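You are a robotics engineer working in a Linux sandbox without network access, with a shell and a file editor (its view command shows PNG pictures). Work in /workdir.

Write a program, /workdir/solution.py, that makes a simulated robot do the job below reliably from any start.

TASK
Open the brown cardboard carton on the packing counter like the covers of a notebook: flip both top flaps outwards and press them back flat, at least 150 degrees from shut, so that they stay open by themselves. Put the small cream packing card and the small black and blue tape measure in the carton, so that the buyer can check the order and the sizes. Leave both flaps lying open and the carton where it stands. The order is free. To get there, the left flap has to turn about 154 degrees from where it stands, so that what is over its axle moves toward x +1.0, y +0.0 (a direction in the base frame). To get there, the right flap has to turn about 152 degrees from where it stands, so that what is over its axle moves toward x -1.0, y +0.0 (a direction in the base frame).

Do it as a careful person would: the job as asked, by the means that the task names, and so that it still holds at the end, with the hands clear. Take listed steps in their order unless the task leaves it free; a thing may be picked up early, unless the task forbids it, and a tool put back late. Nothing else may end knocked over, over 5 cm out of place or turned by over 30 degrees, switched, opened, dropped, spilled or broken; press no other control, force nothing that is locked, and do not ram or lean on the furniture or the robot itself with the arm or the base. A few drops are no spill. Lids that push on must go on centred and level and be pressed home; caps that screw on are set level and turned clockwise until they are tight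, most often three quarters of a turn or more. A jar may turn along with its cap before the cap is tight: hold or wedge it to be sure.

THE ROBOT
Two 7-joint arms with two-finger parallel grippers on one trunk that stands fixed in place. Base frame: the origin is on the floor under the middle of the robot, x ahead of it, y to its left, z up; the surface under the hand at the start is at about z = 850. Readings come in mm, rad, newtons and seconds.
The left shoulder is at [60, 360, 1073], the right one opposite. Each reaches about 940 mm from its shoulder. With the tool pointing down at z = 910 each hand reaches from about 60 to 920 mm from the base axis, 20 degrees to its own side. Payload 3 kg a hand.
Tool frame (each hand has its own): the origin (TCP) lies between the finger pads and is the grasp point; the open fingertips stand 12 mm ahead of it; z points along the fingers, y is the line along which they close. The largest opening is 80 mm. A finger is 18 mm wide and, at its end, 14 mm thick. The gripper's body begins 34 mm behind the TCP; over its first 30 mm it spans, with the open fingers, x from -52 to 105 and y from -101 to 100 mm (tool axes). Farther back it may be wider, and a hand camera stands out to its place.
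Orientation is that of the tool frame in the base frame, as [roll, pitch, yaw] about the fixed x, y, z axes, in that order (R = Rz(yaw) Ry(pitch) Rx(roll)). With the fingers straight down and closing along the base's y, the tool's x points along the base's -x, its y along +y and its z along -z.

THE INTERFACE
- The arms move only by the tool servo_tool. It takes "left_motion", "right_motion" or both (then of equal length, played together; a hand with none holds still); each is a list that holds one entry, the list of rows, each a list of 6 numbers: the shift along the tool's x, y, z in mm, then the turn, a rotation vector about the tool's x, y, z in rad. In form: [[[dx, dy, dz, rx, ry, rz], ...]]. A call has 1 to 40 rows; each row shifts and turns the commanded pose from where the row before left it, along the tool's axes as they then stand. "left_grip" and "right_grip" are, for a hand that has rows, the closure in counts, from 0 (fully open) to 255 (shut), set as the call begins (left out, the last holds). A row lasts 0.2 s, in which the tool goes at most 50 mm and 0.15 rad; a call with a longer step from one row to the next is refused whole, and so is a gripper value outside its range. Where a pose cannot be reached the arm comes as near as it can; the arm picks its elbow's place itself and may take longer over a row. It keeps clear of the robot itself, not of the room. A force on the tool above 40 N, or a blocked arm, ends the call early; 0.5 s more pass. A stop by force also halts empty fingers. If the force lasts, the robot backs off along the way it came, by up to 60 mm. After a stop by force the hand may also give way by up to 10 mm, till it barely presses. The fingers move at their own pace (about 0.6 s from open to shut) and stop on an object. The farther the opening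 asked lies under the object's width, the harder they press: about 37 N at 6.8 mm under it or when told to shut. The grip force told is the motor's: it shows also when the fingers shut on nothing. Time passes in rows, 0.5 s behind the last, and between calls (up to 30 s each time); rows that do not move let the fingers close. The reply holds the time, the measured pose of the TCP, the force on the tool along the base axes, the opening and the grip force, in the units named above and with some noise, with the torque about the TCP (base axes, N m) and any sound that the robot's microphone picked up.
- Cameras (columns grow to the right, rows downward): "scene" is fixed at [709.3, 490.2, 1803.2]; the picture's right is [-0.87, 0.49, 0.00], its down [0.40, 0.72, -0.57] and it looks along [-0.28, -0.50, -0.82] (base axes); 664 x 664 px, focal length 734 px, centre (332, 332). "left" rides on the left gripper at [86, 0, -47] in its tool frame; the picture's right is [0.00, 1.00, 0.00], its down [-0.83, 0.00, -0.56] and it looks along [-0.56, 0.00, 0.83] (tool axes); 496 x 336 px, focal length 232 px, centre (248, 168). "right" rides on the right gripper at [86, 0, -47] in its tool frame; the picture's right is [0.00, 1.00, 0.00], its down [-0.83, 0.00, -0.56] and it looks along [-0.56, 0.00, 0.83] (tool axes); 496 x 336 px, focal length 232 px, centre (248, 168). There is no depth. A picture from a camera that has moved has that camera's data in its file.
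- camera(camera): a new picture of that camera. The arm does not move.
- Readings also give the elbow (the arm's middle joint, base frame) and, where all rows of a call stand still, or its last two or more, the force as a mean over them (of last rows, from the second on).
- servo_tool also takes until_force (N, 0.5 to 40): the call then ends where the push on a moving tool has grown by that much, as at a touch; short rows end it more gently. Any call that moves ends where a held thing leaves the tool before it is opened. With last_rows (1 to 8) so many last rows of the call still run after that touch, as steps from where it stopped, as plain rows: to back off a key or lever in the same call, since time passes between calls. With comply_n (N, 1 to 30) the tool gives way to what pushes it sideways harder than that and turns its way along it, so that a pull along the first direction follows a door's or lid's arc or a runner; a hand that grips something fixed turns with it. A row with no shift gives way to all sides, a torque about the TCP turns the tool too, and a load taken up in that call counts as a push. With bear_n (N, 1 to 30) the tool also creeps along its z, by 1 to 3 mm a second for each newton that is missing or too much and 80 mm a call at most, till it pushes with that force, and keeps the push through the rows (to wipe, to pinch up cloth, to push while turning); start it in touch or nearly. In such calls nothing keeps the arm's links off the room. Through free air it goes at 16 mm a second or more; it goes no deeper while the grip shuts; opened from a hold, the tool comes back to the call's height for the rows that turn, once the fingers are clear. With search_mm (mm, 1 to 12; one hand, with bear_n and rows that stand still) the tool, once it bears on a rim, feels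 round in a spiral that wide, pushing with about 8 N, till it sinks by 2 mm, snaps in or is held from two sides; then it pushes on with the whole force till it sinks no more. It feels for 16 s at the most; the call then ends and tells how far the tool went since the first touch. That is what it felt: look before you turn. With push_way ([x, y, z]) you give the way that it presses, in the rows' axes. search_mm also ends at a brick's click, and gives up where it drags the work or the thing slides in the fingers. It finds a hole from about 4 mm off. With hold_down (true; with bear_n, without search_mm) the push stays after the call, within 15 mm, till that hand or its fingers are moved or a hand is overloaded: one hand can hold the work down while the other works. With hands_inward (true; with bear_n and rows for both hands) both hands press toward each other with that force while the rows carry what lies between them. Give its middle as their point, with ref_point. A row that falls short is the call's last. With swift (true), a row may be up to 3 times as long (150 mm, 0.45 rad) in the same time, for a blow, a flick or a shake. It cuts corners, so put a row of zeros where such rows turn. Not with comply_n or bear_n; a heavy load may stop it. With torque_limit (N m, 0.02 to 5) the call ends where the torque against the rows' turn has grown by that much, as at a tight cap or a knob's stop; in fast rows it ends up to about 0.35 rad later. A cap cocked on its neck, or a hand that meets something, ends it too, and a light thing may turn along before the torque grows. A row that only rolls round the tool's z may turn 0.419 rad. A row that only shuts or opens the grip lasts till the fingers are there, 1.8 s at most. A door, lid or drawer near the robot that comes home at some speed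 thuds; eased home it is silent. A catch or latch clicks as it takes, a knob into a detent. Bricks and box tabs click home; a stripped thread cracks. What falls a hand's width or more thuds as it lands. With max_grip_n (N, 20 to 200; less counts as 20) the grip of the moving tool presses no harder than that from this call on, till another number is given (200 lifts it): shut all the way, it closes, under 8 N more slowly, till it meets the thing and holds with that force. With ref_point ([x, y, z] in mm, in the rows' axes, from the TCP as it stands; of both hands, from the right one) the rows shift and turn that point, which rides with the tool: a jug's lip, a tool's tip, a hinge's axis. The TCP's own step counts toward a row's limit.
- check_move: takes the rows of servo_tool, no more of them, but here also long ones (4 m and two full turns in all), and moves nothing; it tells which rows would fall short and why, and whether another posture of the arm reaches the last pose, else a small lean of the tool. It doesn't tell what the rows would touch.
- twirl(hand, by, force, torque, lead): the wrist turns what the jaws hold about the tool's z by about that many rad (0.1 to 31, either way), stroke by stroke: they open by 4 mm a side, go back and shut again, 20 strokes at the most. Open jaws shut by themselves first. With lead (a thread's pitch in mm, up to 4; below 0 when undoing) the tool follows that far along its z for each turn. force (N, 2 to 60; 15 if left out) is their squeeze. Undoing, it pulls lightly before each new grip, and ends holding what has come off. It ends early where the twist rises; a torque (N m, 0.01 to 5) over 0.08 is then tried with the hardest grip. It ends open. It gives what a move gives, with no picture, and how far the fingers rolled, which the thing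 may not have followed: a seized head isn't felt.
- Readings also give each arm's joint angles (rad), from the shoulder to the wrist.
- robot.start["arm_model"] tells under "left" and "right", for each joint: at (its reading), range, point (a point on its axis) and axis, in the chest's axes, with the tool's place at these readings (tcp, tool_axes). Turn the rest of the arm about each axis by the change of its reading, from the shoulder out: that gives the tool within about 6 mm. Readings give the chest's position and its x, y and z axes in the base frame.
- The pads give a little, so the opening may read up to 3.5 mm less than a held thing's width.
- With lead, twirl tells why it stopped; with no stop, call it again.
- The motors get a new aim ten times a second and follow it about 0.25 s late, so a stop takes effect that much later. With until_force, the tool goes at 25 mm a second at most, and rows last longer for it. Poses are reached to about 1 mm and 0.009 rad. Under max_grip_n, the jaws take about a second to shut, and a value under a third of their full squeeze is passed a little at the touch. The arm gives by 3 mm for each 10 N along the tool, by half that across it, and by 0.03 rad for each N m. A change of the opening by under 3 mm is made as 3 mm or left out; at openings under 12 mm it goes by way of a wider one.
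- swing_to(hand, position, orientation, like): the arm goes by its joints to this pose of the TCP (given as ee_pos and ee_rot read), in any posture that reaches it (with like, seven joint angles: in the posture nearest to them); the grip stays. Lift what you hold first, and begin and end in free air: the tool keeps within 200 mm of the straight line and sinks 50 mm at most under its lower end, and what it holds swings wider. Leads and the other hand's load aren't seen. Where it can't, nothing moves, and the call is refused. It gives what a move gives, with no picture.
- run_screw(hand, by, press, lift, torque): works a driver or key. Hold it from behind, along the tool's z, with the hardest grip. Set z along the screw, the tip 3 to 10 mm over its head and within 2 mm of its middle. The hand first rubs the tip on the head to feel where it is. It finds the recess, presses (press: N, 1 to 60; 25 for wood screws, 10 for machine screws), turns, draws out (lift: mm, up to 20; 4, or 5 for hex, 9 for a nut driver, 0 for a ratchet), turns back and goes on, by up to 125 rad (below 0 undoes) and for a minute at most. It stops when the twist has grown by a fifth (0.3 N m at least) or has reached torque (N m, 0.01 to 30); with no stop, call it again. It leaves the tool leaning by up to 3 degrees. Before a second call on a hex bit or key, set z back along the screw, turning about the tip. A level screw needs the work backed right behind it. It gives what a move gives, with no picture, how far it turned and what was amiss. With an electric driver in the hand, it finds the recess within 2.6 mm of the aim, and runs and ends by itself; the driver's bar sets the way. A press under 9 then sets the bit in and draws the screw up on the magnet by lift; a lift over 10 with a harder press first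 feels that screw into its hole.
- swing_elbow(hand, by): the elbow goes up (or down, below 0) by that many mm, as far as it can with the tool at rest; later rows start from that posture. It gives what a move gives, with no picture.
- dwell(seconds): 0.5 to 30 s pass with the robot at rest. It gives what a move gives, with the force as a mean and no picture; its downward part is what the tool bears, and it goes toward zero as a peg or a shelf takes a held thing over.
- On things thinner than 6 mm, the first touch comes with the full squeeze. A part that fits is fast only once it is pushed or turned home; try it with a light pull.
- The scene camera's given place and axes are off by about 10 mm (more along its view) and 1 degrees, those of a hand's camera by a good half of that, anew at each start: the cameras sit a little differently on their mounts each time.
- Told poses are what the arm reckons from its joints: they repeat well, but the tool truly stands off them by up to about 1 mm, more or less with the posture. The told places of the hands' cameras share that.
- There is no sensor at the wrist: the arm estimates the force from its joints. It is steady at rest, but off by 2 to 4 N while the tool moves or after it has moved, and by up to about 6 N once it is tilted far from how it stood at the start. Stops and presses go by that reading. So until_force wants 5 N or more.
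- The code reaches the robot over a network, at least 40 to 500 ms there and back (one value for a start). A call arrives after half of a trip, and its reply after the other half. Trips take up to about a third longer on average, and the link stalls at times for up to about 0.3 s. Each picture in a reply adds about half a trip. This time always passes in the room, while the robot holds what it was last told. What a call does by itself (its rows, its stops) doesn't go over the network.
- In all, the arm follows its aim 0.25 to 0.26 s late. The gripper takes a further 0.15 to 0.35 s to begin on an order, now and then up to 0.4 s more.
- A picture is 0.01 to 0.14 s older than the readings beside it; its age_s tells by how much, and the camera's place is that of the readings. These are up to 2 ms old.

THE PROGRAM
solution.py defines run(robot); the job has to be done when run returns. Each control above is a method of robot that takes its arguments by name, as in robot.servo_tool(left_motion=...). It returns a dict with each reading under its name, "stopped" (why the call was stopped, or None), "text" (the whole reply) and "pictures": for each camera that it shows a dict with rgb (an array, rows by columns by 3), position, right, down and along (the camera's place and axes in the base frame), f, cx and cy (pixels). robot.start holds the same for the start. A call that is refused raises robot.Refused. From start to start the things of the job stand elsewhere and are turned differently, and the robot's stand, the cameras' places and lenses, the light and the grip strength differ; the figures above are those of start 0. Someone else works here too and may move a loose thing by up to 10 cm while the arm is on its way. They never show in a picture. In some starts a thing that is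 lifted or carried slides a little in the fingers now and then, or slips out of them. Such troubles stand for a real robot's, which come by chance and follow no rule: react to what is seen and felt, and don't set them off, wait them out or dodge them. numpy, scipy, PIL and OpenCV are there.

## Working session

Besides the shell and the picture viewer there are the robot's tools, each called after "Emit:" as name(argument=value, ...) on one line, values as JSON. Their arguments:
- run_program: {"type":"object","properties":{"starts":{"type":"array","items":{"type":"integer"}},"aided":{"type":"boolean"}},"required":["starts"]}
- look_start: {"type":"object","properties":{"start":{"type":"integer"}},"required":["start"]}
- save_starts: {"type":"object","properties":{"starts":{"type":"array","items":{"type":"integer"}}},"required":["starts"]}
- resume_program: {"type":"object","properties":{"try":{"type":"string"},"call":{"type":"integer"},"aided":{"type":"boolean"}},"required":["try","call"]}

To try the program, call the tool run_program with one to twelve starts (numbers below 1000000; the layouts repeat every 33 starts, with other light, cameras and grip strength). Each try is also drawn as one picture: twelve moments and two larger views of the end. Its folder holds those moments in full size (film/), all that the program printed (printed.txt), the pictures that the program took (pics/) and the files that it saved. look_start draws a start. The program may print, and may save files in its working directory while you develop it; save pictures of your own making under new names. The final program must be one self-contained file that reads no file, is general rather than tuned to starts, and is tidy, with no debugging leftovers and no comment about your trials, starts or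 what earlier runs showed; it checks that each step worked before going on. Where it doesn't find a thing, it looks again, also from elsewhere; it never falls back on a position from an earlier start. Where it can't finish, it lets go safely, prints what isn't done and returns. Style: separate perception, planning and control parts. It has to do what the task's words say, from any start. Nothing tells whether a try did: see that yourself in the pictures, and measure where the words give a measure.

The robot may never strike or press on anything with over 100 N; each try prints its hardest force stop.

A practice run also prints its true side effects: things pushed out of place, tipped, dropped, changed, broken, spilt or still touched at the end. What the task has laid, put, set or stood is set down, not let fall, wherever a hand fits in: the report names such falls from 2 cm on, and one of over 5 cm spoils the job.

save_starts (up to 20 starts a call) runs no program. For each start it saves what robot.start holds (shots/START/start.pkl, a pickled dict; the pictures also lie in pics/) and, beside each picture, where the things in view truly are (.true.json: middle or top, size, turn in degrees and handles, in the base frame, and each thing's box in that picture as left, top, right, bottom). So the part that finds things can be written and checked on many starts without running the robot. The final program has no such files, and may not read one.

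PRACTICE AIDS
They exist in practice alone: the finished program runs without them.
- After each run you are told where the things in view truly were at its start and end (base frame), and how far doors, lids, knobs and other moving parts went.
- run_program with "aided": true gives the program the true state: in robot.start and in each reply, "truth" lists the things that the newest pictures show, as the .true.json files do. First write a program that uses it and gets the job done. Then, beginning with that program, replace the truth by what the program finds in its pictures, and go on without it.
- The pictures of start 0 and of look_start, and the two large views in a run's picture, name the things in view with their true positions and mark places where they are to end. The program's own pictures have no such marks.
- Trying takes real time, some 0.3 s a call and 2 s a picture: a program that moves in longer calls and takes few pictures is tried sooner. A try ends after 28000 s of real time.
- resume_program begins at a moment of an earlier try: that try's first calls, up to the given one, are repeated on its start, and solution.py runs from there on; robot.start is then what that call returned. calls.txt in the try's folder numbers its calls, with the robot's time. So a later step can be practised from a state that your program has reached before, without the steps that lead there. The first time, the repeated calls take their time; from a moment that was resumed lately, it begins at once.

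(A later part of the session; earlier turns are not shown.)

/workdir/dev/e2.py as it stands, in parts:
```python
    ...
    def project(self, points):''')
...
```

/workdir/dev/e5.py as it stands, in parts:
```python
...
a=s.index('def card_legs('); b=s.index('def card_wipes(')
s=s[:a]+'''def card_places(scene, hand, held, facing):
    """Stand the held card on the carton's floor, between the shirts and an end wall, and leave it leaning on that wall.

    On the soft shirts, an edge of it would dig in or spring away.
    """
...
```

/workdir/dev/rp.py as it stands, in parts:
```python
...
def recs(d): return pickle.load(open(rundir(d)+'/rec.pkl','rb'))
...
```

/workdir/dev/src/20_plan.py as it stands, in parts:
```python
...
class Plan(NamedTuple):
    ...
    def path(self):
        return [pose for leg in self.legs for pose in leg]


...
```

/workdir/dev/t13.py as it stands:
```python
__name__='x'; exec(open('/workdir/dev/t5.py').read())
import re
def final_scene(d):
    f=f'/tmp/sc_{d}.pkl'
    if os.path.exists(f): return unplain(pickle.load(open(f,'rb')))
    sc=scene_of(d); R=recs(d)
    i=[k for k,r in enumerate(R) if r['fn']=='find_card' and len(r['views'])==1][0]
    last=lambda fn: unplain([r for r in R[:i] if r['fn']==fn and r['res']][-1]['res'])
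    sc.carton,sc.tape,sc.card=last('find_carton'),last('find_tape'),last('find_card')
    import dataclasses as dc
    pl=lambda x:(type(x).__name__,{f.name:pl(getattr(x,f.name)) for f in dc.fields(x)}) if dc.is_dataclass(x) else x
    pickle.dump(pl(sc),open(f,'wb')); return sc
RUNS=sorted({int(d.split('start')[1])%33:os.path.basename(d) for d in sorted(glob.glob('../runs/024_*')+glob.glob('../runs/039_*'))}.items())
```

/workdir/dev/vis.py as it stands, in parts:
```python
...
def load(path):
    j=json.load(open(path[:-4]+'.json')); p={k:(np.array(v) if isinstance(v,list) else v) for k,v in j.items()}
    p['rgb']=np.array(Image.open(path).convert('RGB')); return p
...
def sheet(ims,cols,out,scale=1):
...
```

```bash
cd /workdir; cat > dev/t21.py <<'E'
import json,glob,numpy as np
for s in range(33):
    th={}
    for f in glob.glob(f'shots/{s}/pics/*.true.json')+glob.glob(f'shots/{s+33}/pics/*.true.json'):
        if f.startswith(f'shots/{s+33}/'): continue
        d=json.load(open(f))
        for t in (d.get('things',d) if isinstance(d,dict) else d): th[t['name']]=t
    c=[t for n,t in th.items() if 'carton' in n][0]; K=th.get('packing card')
    yaw=(np.radians(c['yaw'])+np.pi/2)%np.pi-np.pi/2; a=np.array([np.cos(yaw),np.sin(yaw)]); b=np.array([-a[1],a[0]])
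    out=f"{s:2d} carton {c['centre'][:2]} {np.degrees(yaw):.0f} "
    K=np.array(K['centre'][:2]) if K else None
    items={n:t for n,t in th.items() if 'size' in t and not any(k in n for k in('carton','card','lid'))}
    if 'water bottle' not in items and K is not None: items['water bottle*']=dict(centre=[*(K+[390,520]),956],size=[64,64,213],yaw=0)
    for n,t in items.items():
        p=np.array(t['centre'][:2])-c['centre'][:2]; u,v=p@a,p@b; r=max(t['size'][:2])/2; top=t['centre'][2]+t['size'][2]/2
        gu,gv=abs(u)-118.5-114,abs(v)-183
        gap=np.hypot(max(gu,0),max(gv,0))+min(max(gu,gv),0)-r
        if gap<25 and top>935: out+=f"| {n} u{u:.0f} v{v:.0f} gap {gap:.0f} top {top:.0f} "
    if K is not None:
        wall=K[0]+490; far=max((np.array(c['centre'][:2])+232*a+e*183*b)[0] for e in(-1,1)); out+=f' wallgap {wall-far:.0f}'
    print(out)
E
python3 dev/t21.py; python3 - <<E
from PIL import Image
ims=[Image.open(f'/workdir/runs/045_start27/film/{n}') for n in('02_54s.png','03_74s.png','11_258s.png')]
print(ims[0].size)
W=Image.new('RGB',(1500,600))
for i,m in enumerate(ims): W.paste(m.crop((50,200,383,600)).resize((500,600)),(500*i,0))
W.save('/tmp/a.png')
E
```

```text
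 0 carton [520.0, 100.0] 0 | water bottle* u280 v100 gap 16 top 1062  wallgap 148
 1 carton [537.0, 106.0] 4 | water bottle u269 v75 gap 4 top 1062  wallgap 119
 2 carton [520.0, 50.0] 0 | water bottle* u280 v100 gap 16 top 1062  wallgap 148
 3 carton [605.0, 58.0] 2 | water bottle* u248 v83 gap -16 top 1062  wallgap 107
 4 carton [534.0, 60.0] -3 | tumbler u257 v174 gap -15 top 942 | water bottle u264 v54 gap -1 top 1062  wallgap 125
 5 carton [582.0, 31.0] 36 | water bottle u287 v-61 gap 22 top 1062  wallgap 73
 6 carton [630.0, 79.0] 76  wallgap 136
 7 carton [590.0, 87.0] -19 | water bottle* u225 v144 gap -39 top 1062  wallgap 81
 8 carton [449.0, 74.0] -46  wallgap 108
 9 carton [511.0, 140.0] 19  wallgap 110
10 carton [672.0, -34.0] -2 | water bottle* u223 v142 gap -41 top 1062  wallgap 90
11 carton [568.0, 24.0] -59  wallgap 106
12 carton [663.0, -39.0] -70  wallgap 136
13 carton [579.0, 18.0] 13 | water bottle u245 v79 gap -19 top 1062 | tumbler u272 v196 gap 2 top 942  wallgap 54
14 carton [645.0, 38.0] 11 | water bottle* u272 v61 gap 7 top 1062  wallgap 92
15 carton [470.0, -50.0] 0 | water bottle u280 v100 gap 16 top 1062 | tumbler u280 v220 gap 20 top 942  wallgap 148
16 carton [579.0, 59.0] 0 | water bottle u271 v191 gap 7 top 1062  wallgap 139
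17 carton [613.0, 44.0] 70  wallgap 136
18 carton [611.0, 6.0] -3 | water bottle* u234 v106 gap -31 top 1062  wallgap 98
19 carton [694.0, 109.0] 13 | water bottle* u270 v31 gap 5 top 1062  wallgap 89
20 carton [513.0, 103.0] 17 | water bottle u288 v-39 gap 24 top 1062  wallgap 112
21 carton [562.0, 78.0] 17 | water bottle u263 v47 gap -1 top 1062  wallgap 63
22 carton [610.0, 136.0] -21 | water bottle* u219 v99 gap -45 top 1062  wallgap 58
23 carton [698.0, 40.0] -62  wallgap 132
24 carton [635.0, 48.0] -7 | water bottle* u195 v177 gap -38 top 1062  wallgap 62
25 carton [706.0, -38.0] 74  wallgap 154
26 carton [470.0, 100.0] 0 | water bottle* u280 v100 gap 16 top 1062  wallgap 148
27 carton [654.0, -43.0] -8 | water bottle u174 v169 gap -46 top 1062  wallgap 41
28 carton [583.0, 195.0] 40 | water bottle* u240 v-129 gap -25 top 1062  wallgap 72
29 carton [449.0, 15.0] -7 | water bottle u282 v171 gap 18 top 1062  wallgap 148
30 carton [630.0, -122.0] -8 | water bottle* u243 v208 gap -5 top 1062  wallgap 115
31 carton [498.0, 155.0] -49  wallgap 112
32 carton [470.0, 50.0] 0 | water bottle u280 v100 gap 16 top 1062  wallgap 148
(640, 400)
```

View /tmp/a.png

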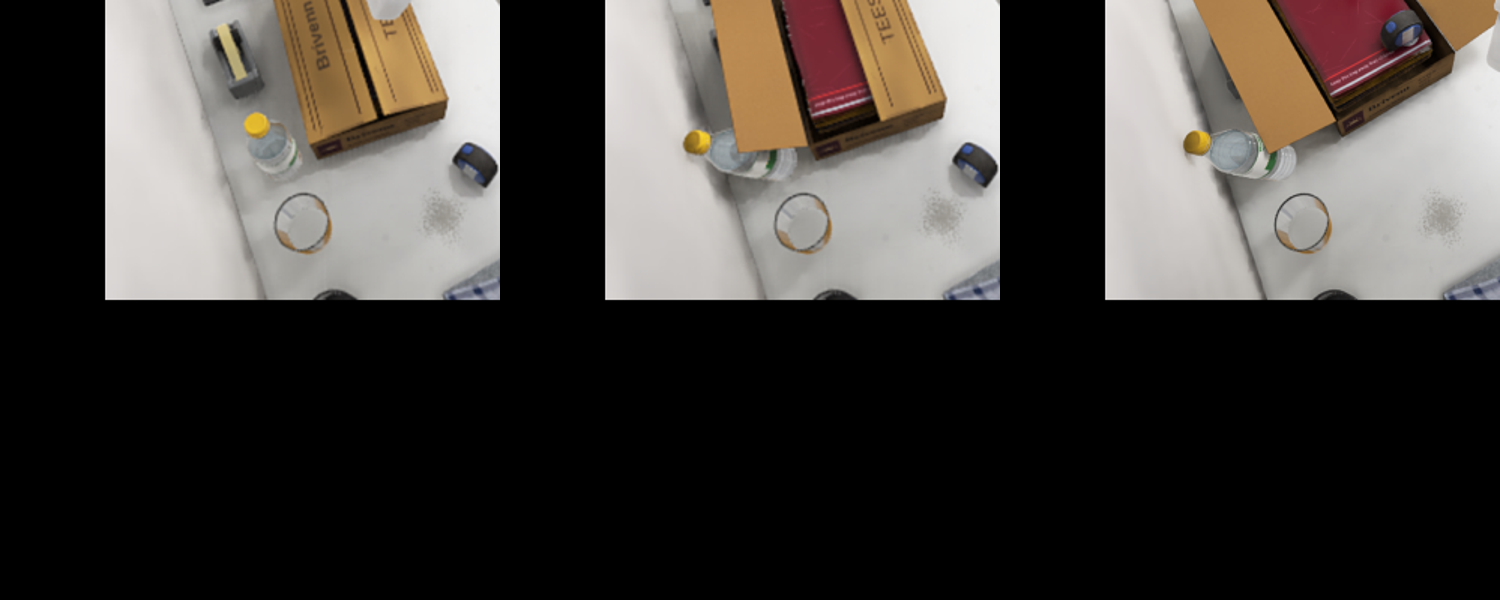

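```bash
cd /workdir; python3 - <<E
from PIL import Image,ImageDraw
import glob
L=[3,7,10,13,18,19,22,24,27,28,30,21]
W=Image.new('RGB',(4*420,3*420))
for i,s in enumerate(L):
    f=glob.glob(f'shots/{s}/pics/*scene.png')[0]
    m=Image.open(f).resize((420,420)); ImageDraw.Draw(m).text((5,5),str(s),fill=(255,0,0)); W.paste(m,(420*(i%4),420*(i//4)))
W.save('/tmp/a.png')
E
python3 - <<E
import pickle,glob,os,numpy as np
seen={}
for d in sorted(glob.glob('/workdir/runs/*')):
    f=d+'/rec.pkl'
    if not os.path.exists(f): continue
    try: R=pickle.load(open(f,'rb'))
    except Exception as e: continue
    if not R: continue
    s=int(d.split('start')[1])%33
    a,b=R[0]['truth'],R[-1]['truth']
    for n in b:
        if 'bottle' in n or 'tumbler' in n:
            first=[r['truth'][n] for r in R if n in r['truth']][0]
            seen.setdefault((s,n),[]).append((os.path.basename(d)[:3],first['centre'][:2],np.round(np.array(b[n]['centre'])-first['centre']).tolist(),b[n].get('tilt')))
for k in sorted(seen):
    if 'bottle' in k[1]: print(k[0],seen[k][0][1],[(r,m,t) for r,_,m,t in seen[k] if np.abs(m).max()>2], len(seen[k]))
E
```

```text
0 [800.0, 200.0] [] 3
1 [800.0, 200.0] [] 3
2 [800.0, 150.0] [] 5
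3 [850.0, 150.0] [('024', [9.0, 2.0, 2.0], 5)] 1
4 [800.0, 100.0] [] 3
5 [850.0, 150.0] [] 2
6 [900.0, 150.0] [] 3
7 [850.0, 150.0] [('024', [43.0, -9.0, 1.0], 23)] 1
8 [750.0, 150.0] [] 3
9 [800.0, 250.0] [] 2
10 [900.0, 100.0] [('024', [43.0, -11.0, 1.0], 23)] 1
11 [850.0, 150.0] [] 2
12 [950.0, 50.0] [] 4
13 [800.0, 150.0] [('039', [12.0, 3.0, 2.0], 6)] 1
14 [900.0, 150.0] [] 1
15 [750.0, 50.0] [] 3
16 [850.0, 250.0] [] 2
18 [850.0, 100.0] [('042', [43.0, -9.0, 1.0], 23)] 1
19 [950.0, 200.0] [] 4
20 [800.0, 150.0] [] 1
21 [800.0, 200.0] [] 1
22 [850.0, 150.0] [('042', [43.0, -9.0, 1.0], 23), ('043', [44.0, -9.0, 1.0], 23)] 2
23 [1000.0, 100.0] [] 5
24 [850.0, 200.0] [('042', [44.0, -9.0, 1.0], 23)] 1
25 [1000.0, 100.0] [] 4
26 [750.0, 200.0] [] 1
27 [850.0, 100.0] [('045', [43.0, -9.0, 1.0], 23)] 1
28 [850.0, 250.0] [('045', [18.0, 12.0, 3.0], 12)] 1
29 [750.0, 150.0] [] 4
```

View /tmp/a.png

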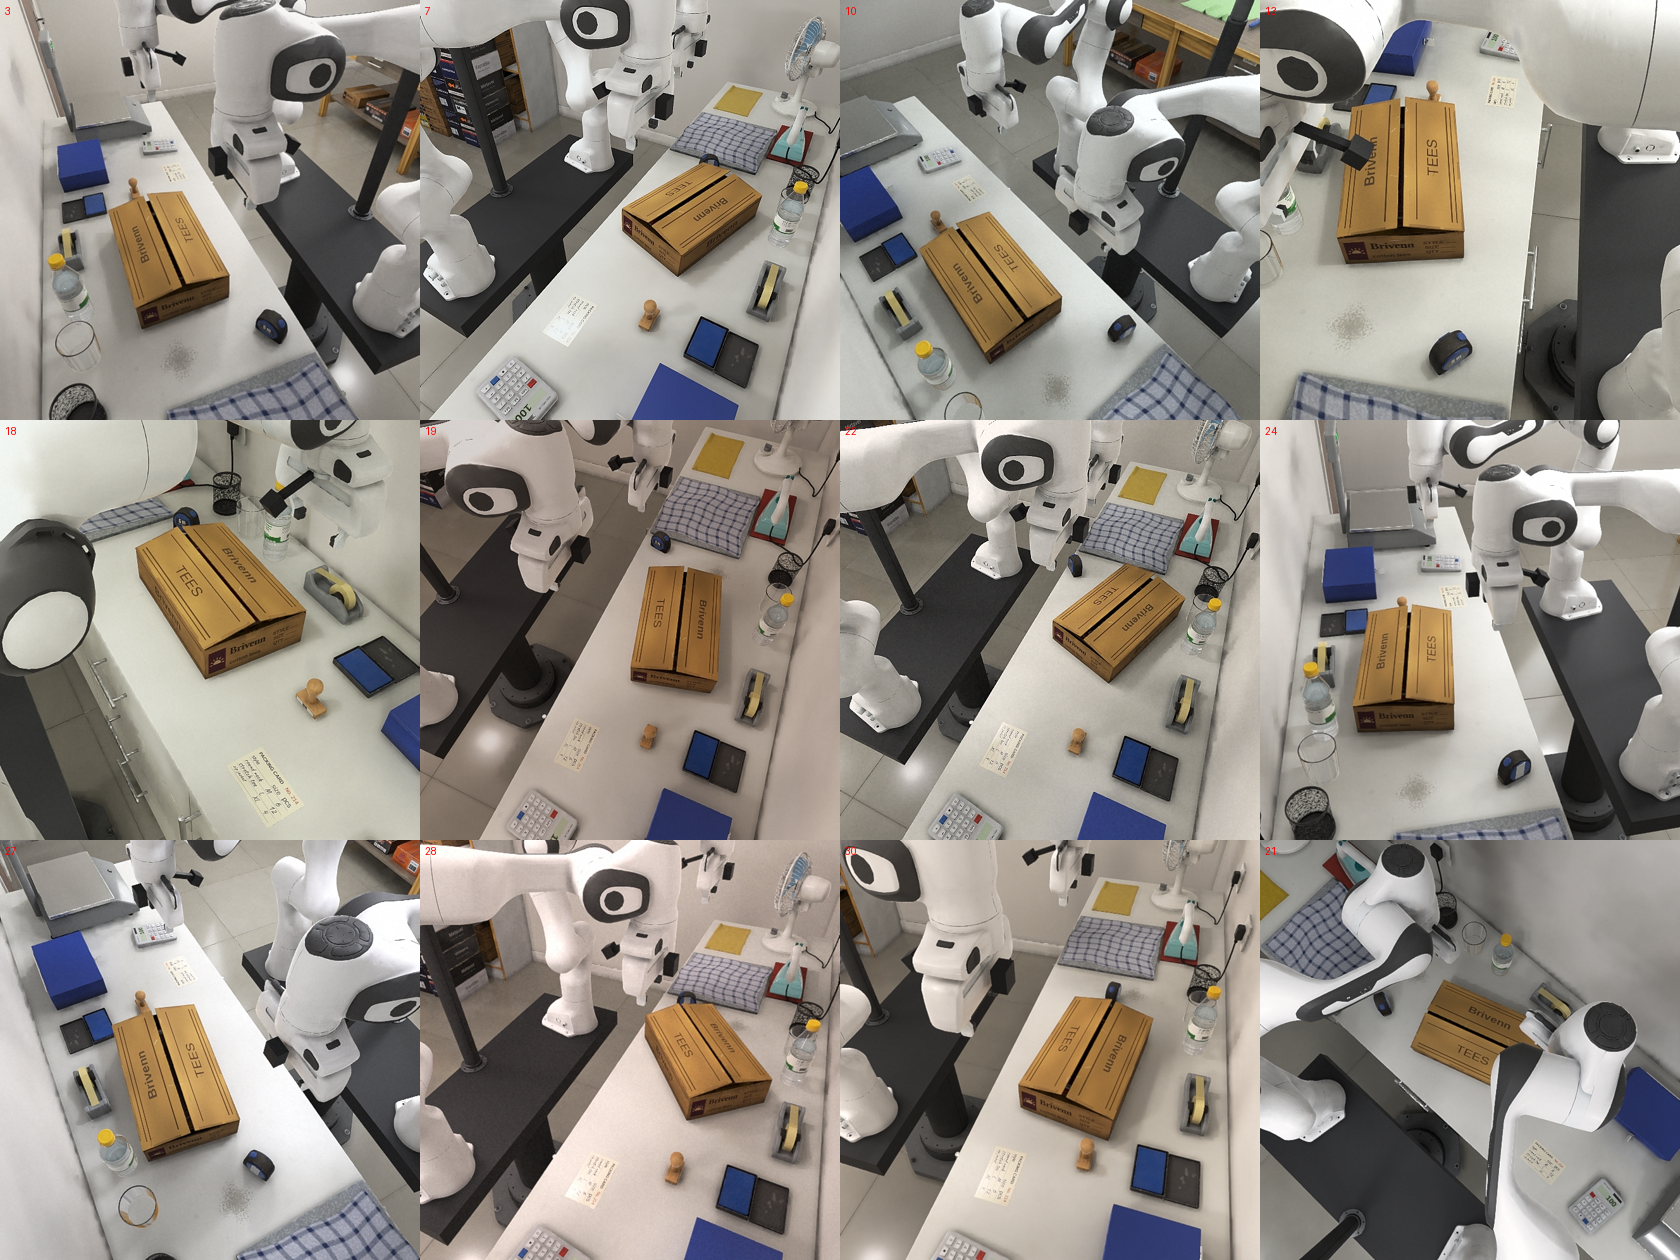

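```bash
cd /workdir; python3 - <<E
import pickle,glob,os,numpy as np
names=set()
for d in sorted(glob.glob('/workdir/runs/*')):
    f=d+'/rec.pkl'
    if not os.path.exists(f): continue
    try: R=pickle.load(open(f,'rb'))
    except Exception as e: continue
    if not R: continue
    b=R[-1]['truth']; out=[]
    for n in b:
        names.add(n)
        if any(k in n for k in('card','tape measure','shirt','flap','bottle','lid')): continue
        first=[r['truth'][n] for r in R if n in r['truth']][0]
        m=np.array(b[n]['centre'])-first['centre']
        if np.abs(m).max()>1.5 or abs(b[n].get('yaw',0)-first.get('yaw',0))>3: out.append((n,m.tolist(),b[n].get('tilt')))
    if out: print(os.path.basename(d),out)
print(names)
R=pickle.load(open('runs/045_start27/rec.pkl','rb'))
for n,t in R[0]['truth'].items():
    if any(k in n for k in('bottle','lid','tumbler','disp','pen')): print(t)
E
cat dev/vis.py | head -40
```

```text
018_start2 [('calculator', [-1.0, -4.0, 0.0], 0)]
018_start29 [('calculator', [-1.0, -24.0, 0.0], 0)]
021_start4 [('iron cord', [-5.0, 2.0, 0.0], None), ('iron heat dial', [2.0, 3.0, 0.0], None)]
043_start12 [('duster', [-71.0, -33.0, -1.0], None)]
043_start25 [('duster', [-60.0, -35.0, 1.0], None)]
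{'bagged t-shirt', 'silicone iron rest', 'water bottle', 'tape dispenser', 'right flap', 'desk fan speed dial', 'duster', 'cash box key', 'lid', 'packing card', 'desk fan', 'unsealed red-marked Brivenn t-shirt carton', 'tape measure', 'left packing counter door', 'tabletop ironing board', 'tumbler', 'shop scale', 'ink pad', 'right packing counter door', 'cash box', 'left flap', 'calculator', 'iron', 'top packing counter drawer', 'cash box lid', 'iron heat dial', 'pen pot', 'iron plug', 'handkerchief', 'rubber stamp', 'iron cord', 'desk fan vanes', 'desk fan plug'}
{'name': 'lid', 'centre': [850.0, 100.0, 1060.0], 'size': [32.0, 32.0, 13.0], 'yaw': -90.0, 'tilt': 0, 'foot_top_z': [1053.0, 1066.0]}
{'name': 'water bottle', 'centre': [850.0, 100.0, 956.0], 'size': [64.0, 64.0, 213.0], 'yaw': -90.0, 'tilt': 0, 'foot_top_z': [850.0, 1063.0]}
{'name': 'cash box lid', 'centre': [791.0, -560.0, 913.0], 'handles': [[710.0, -560.0, 913.0]], 'moves': 'turns', 'axis': [0.0, 1.0, 0.0], 'pivot': [874.0, -560.0, 910.0], 'now': -0.0, 'shut_open': [0.0, 105.0]}
{'name': 'pen pot', 'centre': [860.0, 360.0, 899.0], 'size': [80.0, 80.0, 98.0], 'yaw': -90.0, 'tilt': 0, 'foot_top_z': [850.0, 948.0]}
import json,numpy as np,cv2,glob,pickle
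from PIL import Image
def load(path):
    j=json.load(open(path[:-4]+'.json')); p={k:(np.array(v) if isinstance(v,list) else v) for k,v in j.items()}
    p['rgb']=np.array(Image.open(path).convert('RGB')); return p
def proj(p,P):
    d=np.asarray(P,float)-p['position']; z=d@p['along']
    return np.stack([p['cx']+p['f']*(d@p['right'])/z,p['cy']+p['f']*(d@p['down'])/z],-1)
def back(p,uv,z):
    uv=np.asarray(uv,float); d=p['along']+(uv[...,:1]-p['cx'])/p['f']*p['right']+(uv[...,1:]-p['cy'])/p['f']*p['down']
    return p['position']+d*((z-p['position'][2])/d[...,2:])
def rect(p,x0,x1,y0,y1,z,s=2):
    X,Y=np.meshgrid(np.arange(x1,x0,-s),np.arange(y1,y0,-s),indexing='ij')
    uv=proj(p,np.stack([X,Y,X*0+z],-1)).astype(np.float32)-.5
    return cv2.remap(p['rgb'],uv[...,0],uv[...,1],cv2.INTER_LINEAR)
def sheet(ims,cols,out,scale=1):
    ims=[np.array(Image.open(i).convert('RGB')) if isinstance(i,str) else i for i in ims]
    ims=[cv2.resize(i,None,fx=scale,fy=scale,interpolation=cv2.INTER_AREA if scale<1 else cv2.INTER_CUBIC) for i in ims]
    h=max(i.shape[0] for i in ims); w=max(i.shape[1] for i in ims); r=(len(ims)+cols-1)//cols
    S=np.zeros((r*h,cols*w,3),np.uint8)
    for k,i in enumerate(ims):
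        if i.ndim==2: i=np.dstack([i]*3)
        S[k//cols*h:k//cols*h+i.shape[0],k%cols*w:k%cols*w+i.shape[1]]=i
    Image.fromarray(S).save(out)
```

```bash
cd /workdir; python3 - <<E
from PIL import Image
import glob
fs=sorted(glob.glob('runs/045_start27/pics/*.png'))
fs=[f for f in fs if 'scene' not in f][:12]
W=Image.new('RGB',(496*4,336*3))
for i,f in enumerate(fs): W.paste(Image.open(f),(496*(i%4),336*(i//4)))
W.save('/tmp/a.png')
E
```

```text
(no output)
```

View /tmp/a.png

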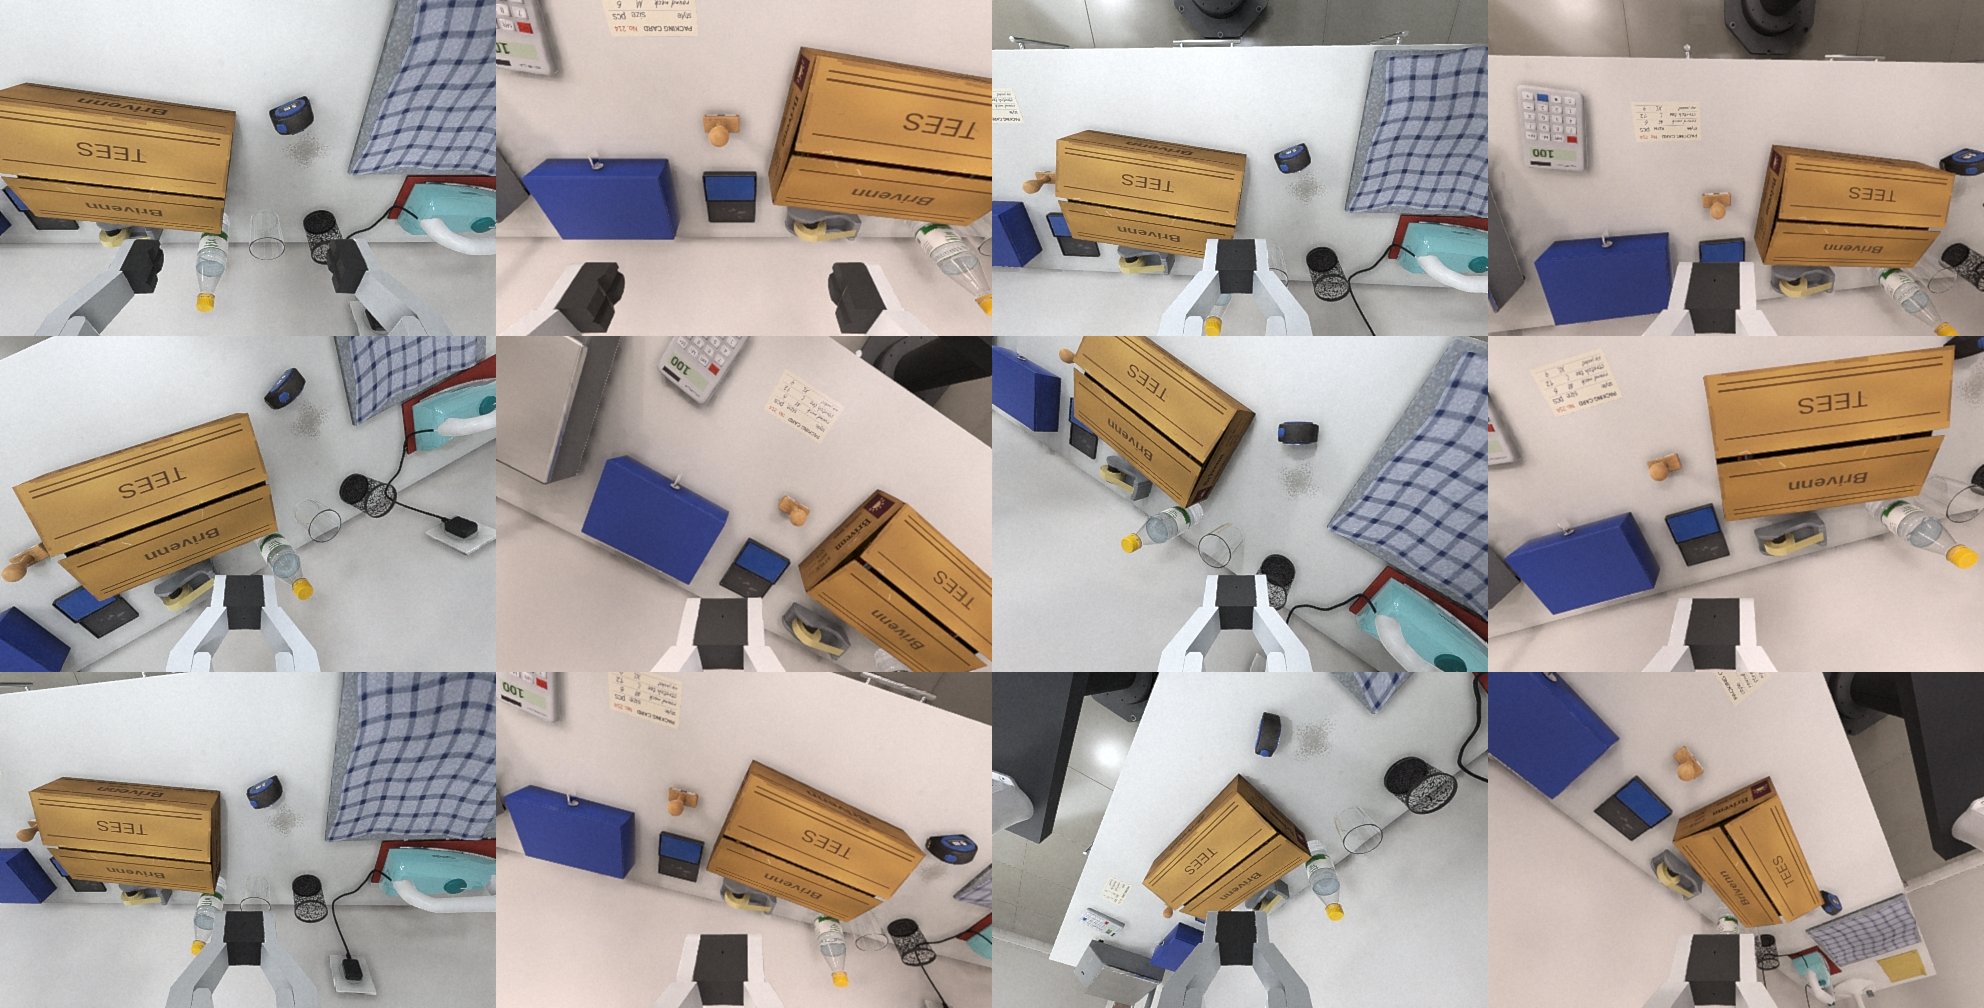

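```bash
cd /workdir/dev; cat > t22.py <<'E'
exec(open('/workdir/dev/t13.py').read())
ds=sorted({os.path.basename(d) for d in glob.glob('../runs/024_*')+glob.glob('../runs/039_*')+glob.glob('../runs/04[25]_*')})
tiles=[]
for d in ds:
    R=recs(d); vs,a,r=get(d,0); b=[T(x['truth'],'water bottle') for x in R if T(x['truth'],'water bottle')]
    if not b: print(d,'none'); continue
    c=np.array([*b[0]['centre'][:2],1060.]); cols=[]; n=0
    for v in vs:
        p=v.project(c); 
        if 12<p[0]<484 and 12<p[1]<324 and v.clear[int(p[1]),int(p[0])]>0:
            cols.append(v.colour[int(round(p[1])),int(round(p[0]))]); 
            if n<2: tiles.append(cv2.getRectSubPix(np.clip(v.rgb,0,255).astype(np.uint8),(50,50),tuple(p.astype(float))))
            n+=1
    cols=np.array(cols); 
    with np.printoptions(precision=2): print(d,c[:2],n,np.median(cols,0),'g/r',np.percentile(cols[:,1]/cols[:,0],[0,100]),'b/r',np.percentile(cols[:,2]/cols[:,0],[0,100]))
vis.sheet(tiles,14,'/tmp/a.png',2.5)
E
python3 t22.py; python3 - <<E
import json,glob
for f in glob.glob('/workdir/shots/13/pics/*scene*.true.json'):
    d=json.load(open(f)); 
    for t in (d.get('things',d) if isinstance(d,dict) else d):
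        if any(k in t['name'] for k in('tumbler','disp','pen')): print(t)
E
```

```text
024_start10 [900. 100.] 4 [1.18 0.97 0.27] g/r [0.82 0.83] b/r [0.22 0.23]
024_start11 [850. 150.] 4 [1.17 0.97 0.26] g/r [0.8  0.83] b/r [0.21 0.23]
024_start12 [950.  50.] 4 [1.22 1.01 0.29] g/r [0.83 0.84] b/r [0.22 0.25]
024_start23 [1000.  100.] 3 [1.22 1.04 0.3 ] g/r [0.83 0.86] b/r [0.22 0.26]
024_start25 [1000.  100.] 3 [1.22 1.01 0.3 ] g/r [0.82 0.83] b/r [0.24 0.26]
024_start3 [850. 150.] 3 [1.2  0.99 0.3 ] g/r [0.82 0.84] b/r [0.22 0.28]
024_start4 [800. 100.] 3 [0.99 0.81 0.21] g/r [0.82 0.83] b/r [0.2  0.23]
024_start5 [850. 150.] 3 [1.22 1.01 0.27] g/r [0.83 0.83] b/r [0.22 0.23]
024_start7 [850. 150.] 3 [1.23 1.01 0.28] g/r [0.82 0.85] b/r [0.21 0.26]
024_start9 [800. 250.] 3 [1.21 1.   0.3 ] g/r [0.83 0.83] b/r [0.22 0.29]
039_start0 [800. 200.] 3 [1.22 1.02 0.27] g/r [0.82 0.84] b/r [0.22 0.25]
039_start1 [800. 200.] 3 [1.21 0.99 0.26] g/r [0.81 0.82] b/r [0.21 0.24]
039_start11 [850. 150.] 4 [1.17 0.96 0.26] g/r [0.81 0.83] b/r [0.21 0.22]
039_start12 [950.  50.] 4 [1.22 1.01 0.28] g/r [0.82 0.83] b/r [0.23 0.23]
039_start13 [800. 150.] 4 [1.11 0.91 0.25] g/r [0.8  0.82] b/r [0.21 0.26]
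039_start14 [900. 150.] 3 [1.19 0.97 0.28] g/r [0.81 0.81] b/r [0.22 0.25]
039_start15 [750.  50.] 4 [1.14 0.94 0.27] g/r [0.8  0.83] b/r [0.22 0.25]
039_start2 [800. 150.] 3 [1.26 1.05 0.28] g/r [0.82 0.83] b/r [0.21 0.24]
039_start5 [850. 150.] 4 [1.17 0.97 0.27] g/r [0.79 0.83] b/r [0.22 0.25]
039_start6 [900. 150.] 2 [1.2  0.99 0.27] g/r [0.82 0.82] b/r [0.22 0.23]
039_start8 [750. 150.] 3 [1.25 1.05 0.31] g/r [0.82 0.84] b/r [0.22 0.28]
039_start9 [800. 250.] 3 [1.21 1.   0.29] g/r [0.83 0.83] b/r [0.22 0.29]
042_start16 [850. 250.] 4 [1.17 0.97 0.26] g/r [0.81 0.83] b/r [0.22 0.25]
042_start18 [850. 100.] 2 [1.2  1.03 0.28] g/r [0.84 0.87] b/r [0.23 0.23]
042_start20 [800. 150.] 3 [1.29 1.05 0.32] g/r [0.8  0.82] b/r [0.22 0.25]
042_start21 [800. 200.] 3 [1.2  0.98 0.25] g/r [0.82 0.83] b/r [0.21 0.23]
042_start22 [850. 150.] 4 [1.3  1.06 0.29] g/r [0.81 0.82] b/r [0.21 0.25]
042_start24 [850. 200.] 3 [1.14 0.93 0.24] g/r [0.82 0.82] b/r [0.2  0.24]
045_start12 [950.  50.] 4 [1.2  0.99 0.28] g/r [0.82 0.83] b/r [0.23 0.24]
045_start26 [750. 200.] 3 [1.16 1.   0.28] g/r [0.83 0.86] b/r [0.21 0.24]
045_start27 [850. 100.] 4 [1.13 0.94 0.26] g/r [0.82 0.84] b/r [0.23 0.26]
045_start28 [850. 250.] 2 [1.21 0.99 0.28] g/r [0.82 0.82] b/r [0.23 0.23]
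{'name': 'pen pot', 'centre': [810.0, 410.0, 899.0], 'size': [80.0, 80.0, 98.0], 'yaw': -90.0, 'tilt': 0, 'foot_top_z': [850.0, 948.0]}
{'name': 'tumbler', 'centre': [800.0, 270.0, 896.0], 'size': [80.0, 78.0, 92.0], 'yaw': -90.0, 'tilt': 0, 'foot_top_z': [850.0, 942.0], 'box': [0, 363, 37, 456]}
```

View /tmp/a.png

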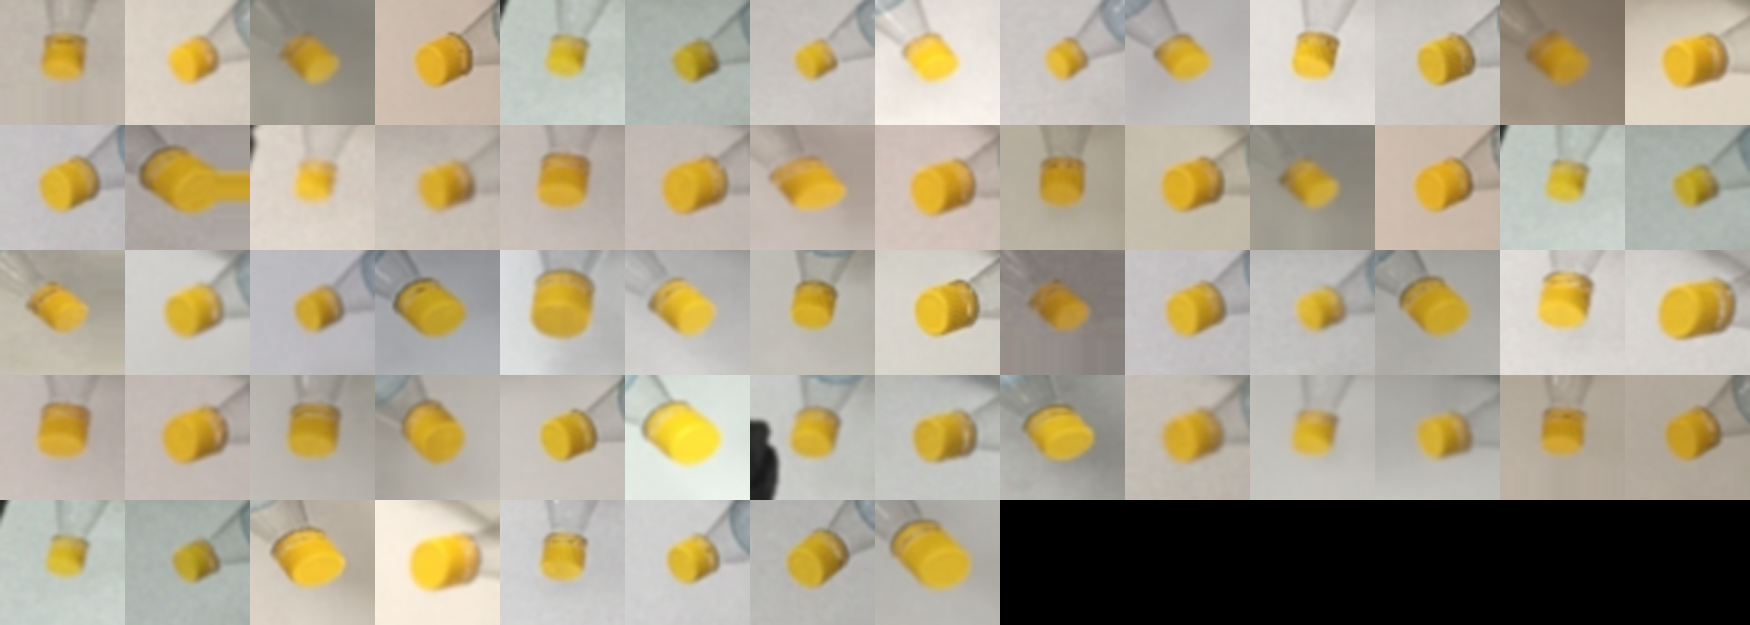

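```bash
cd /workdir/dev; python3 - <<E
import glob,vis
ims=[]
for s in (26,27,12,28):
    fs=[f for f in sorted(glob.glob(f'../runs/045_start{s}/pics/*.png')) if 'scene' not in f][-3:]
    print(fs); ims+=fs
vis.sheet(ims,3,'/tmp/a.png',1.25)
E
for s in 26 27 12 28; do grep -E "card (before|after|out)|held" ../runs/045_start$s/log.txt; tail -5 ../runs/045_start$s/log.txt | cut -c1-150; done
```

```text
['../runs/045_start26/pics/166_right.png', '../runs/045_start26/pics/172_left.png', '../runs/045_start26/pics/173_right.png']
['../runs/045_start27/pics/152_right.png', '../runs/045_start27/pics/158_left.png', '../runs/045_start27/pics/159_right.png']
['../runs/045_start12/pics/173_right.png', '../runs/045_start12/pics/179_left.png', '../runs/045_start12/pics/180_right.png']
['../runs/045_start28/pics/135_right.png', '../runs/045_start28/pics/141_left.png', '../runs/045_start28/pics/142_right.png']
    [30] held seen [ 472.3  102.1 1042.4] 1019.6 true ([472.0, 100.0, 1044.0], 1021.0)
    card before [471.0, -54.0, 913.0] 84 [858.0, 968.0]
    card after [458.0, -65.0, 889.0] 65 [854.0, 923.0]
    card out [458.0, -65.0, 889.0] 65 [854.0, 923.0]
take_stock
    [31] find_carton 2 [467.7 100.5  -0.  168.7 165.1] err [-0.3 -0.5 -0. ] true 169.8 165.1 0.2s
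    [32] find_tape 2 [411.1 207.6 962.5] 185 True err [0.1 2.6 0.5 5.9] 0.1s
    [33] find_card 2 None 0.3s
END {'all': 145, 'servo_tool': 76, 'camera': 48, 'check_move': 24} 397s
    [28] held seen [ 620.3  -56.4 1044. ] 1019.8 true ([620.0, -58.0, 1044.0], 1020.0)
    card before [657.0, -241.0, 912.0] 84 [857.0, 966.0]
    card after [667.0, -252.0, 888.0] 64 [854.0, 923.0]
    card out [667.0, -252.0, 888.0] 64 [854.0, 923.0]
take_stock
    [29] find_carton 2 [642.5 -88.4   4.9 167.5 166.6] err [ 0.5 -0.4 -0.1] true 168.3 165.8 0.1s
    [30] find_tape 2 [577.5  12.3 962.5] 189 True err [-0.5  1.3  0.5  3.8] 0.2s
    [31] find_card 2 None 0.2s
END {'all': 130, 'servo_tool': 72, 'camera': 38, 'check_move': 23} 453s
    [33] held seen [ 614.2    2.4 1047.6] 1023.7 true ([614.0, -2.0, 1049.0], 1025.0)
    card before [510.0, -66.0, 914.0] 84 [858.0, 969.0]
    card after [503.0, -79.0, 888.0] 62 [854.0, 921.0]
    card out [503.0, -79.0, 888.0] 62 [854.0, 921.0]
take_stock
    [34] find_carton 2 [664.3 -37.6 -69.5 168.7 167.3] err [1.3 1.4 0.5] true 167.3 166.3 0.1s
    [35] find_tape 2 [ 606.1 -124.6  962.5] 21 True err [ 2.1 -0.6  1.5  0.8] 0.9s
    [36] find_card 2 None 0.4s
END {'all': 152, 'servo_tool': 85, 'camera': 44, 'check_move': 26} 424s
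    [24] held seen [ 596.   175.8 1041.2] 1017.8 true ([595.0, 175.0, 1044.0], 1020.0)
    card before [683.0, 80.0, 914.0] 84 [858.0, 969.0]
    card after [681.0, 62.0, 888.0] 63 [854.0, 922.0]
    card out [681.0, 62.0, 888.0] 63 [854.0, 922.0]
take_stock
    [25] find_carton 2 [582.8 195.   40.4 165.5 167.4] err [-0.2  1.   0.4] true 165.8 166.9 0.1s
    [26] find_tape 2 [469.4 237.7 962.5] 42 True err [-0.6 -0.3  0.5  2.2] 0.1s
    [27] find_card 2 None 0.2s
END {'all': 116, 'servo_tool': 64, 'camera': 35, 'check_move': 20} 382s
```

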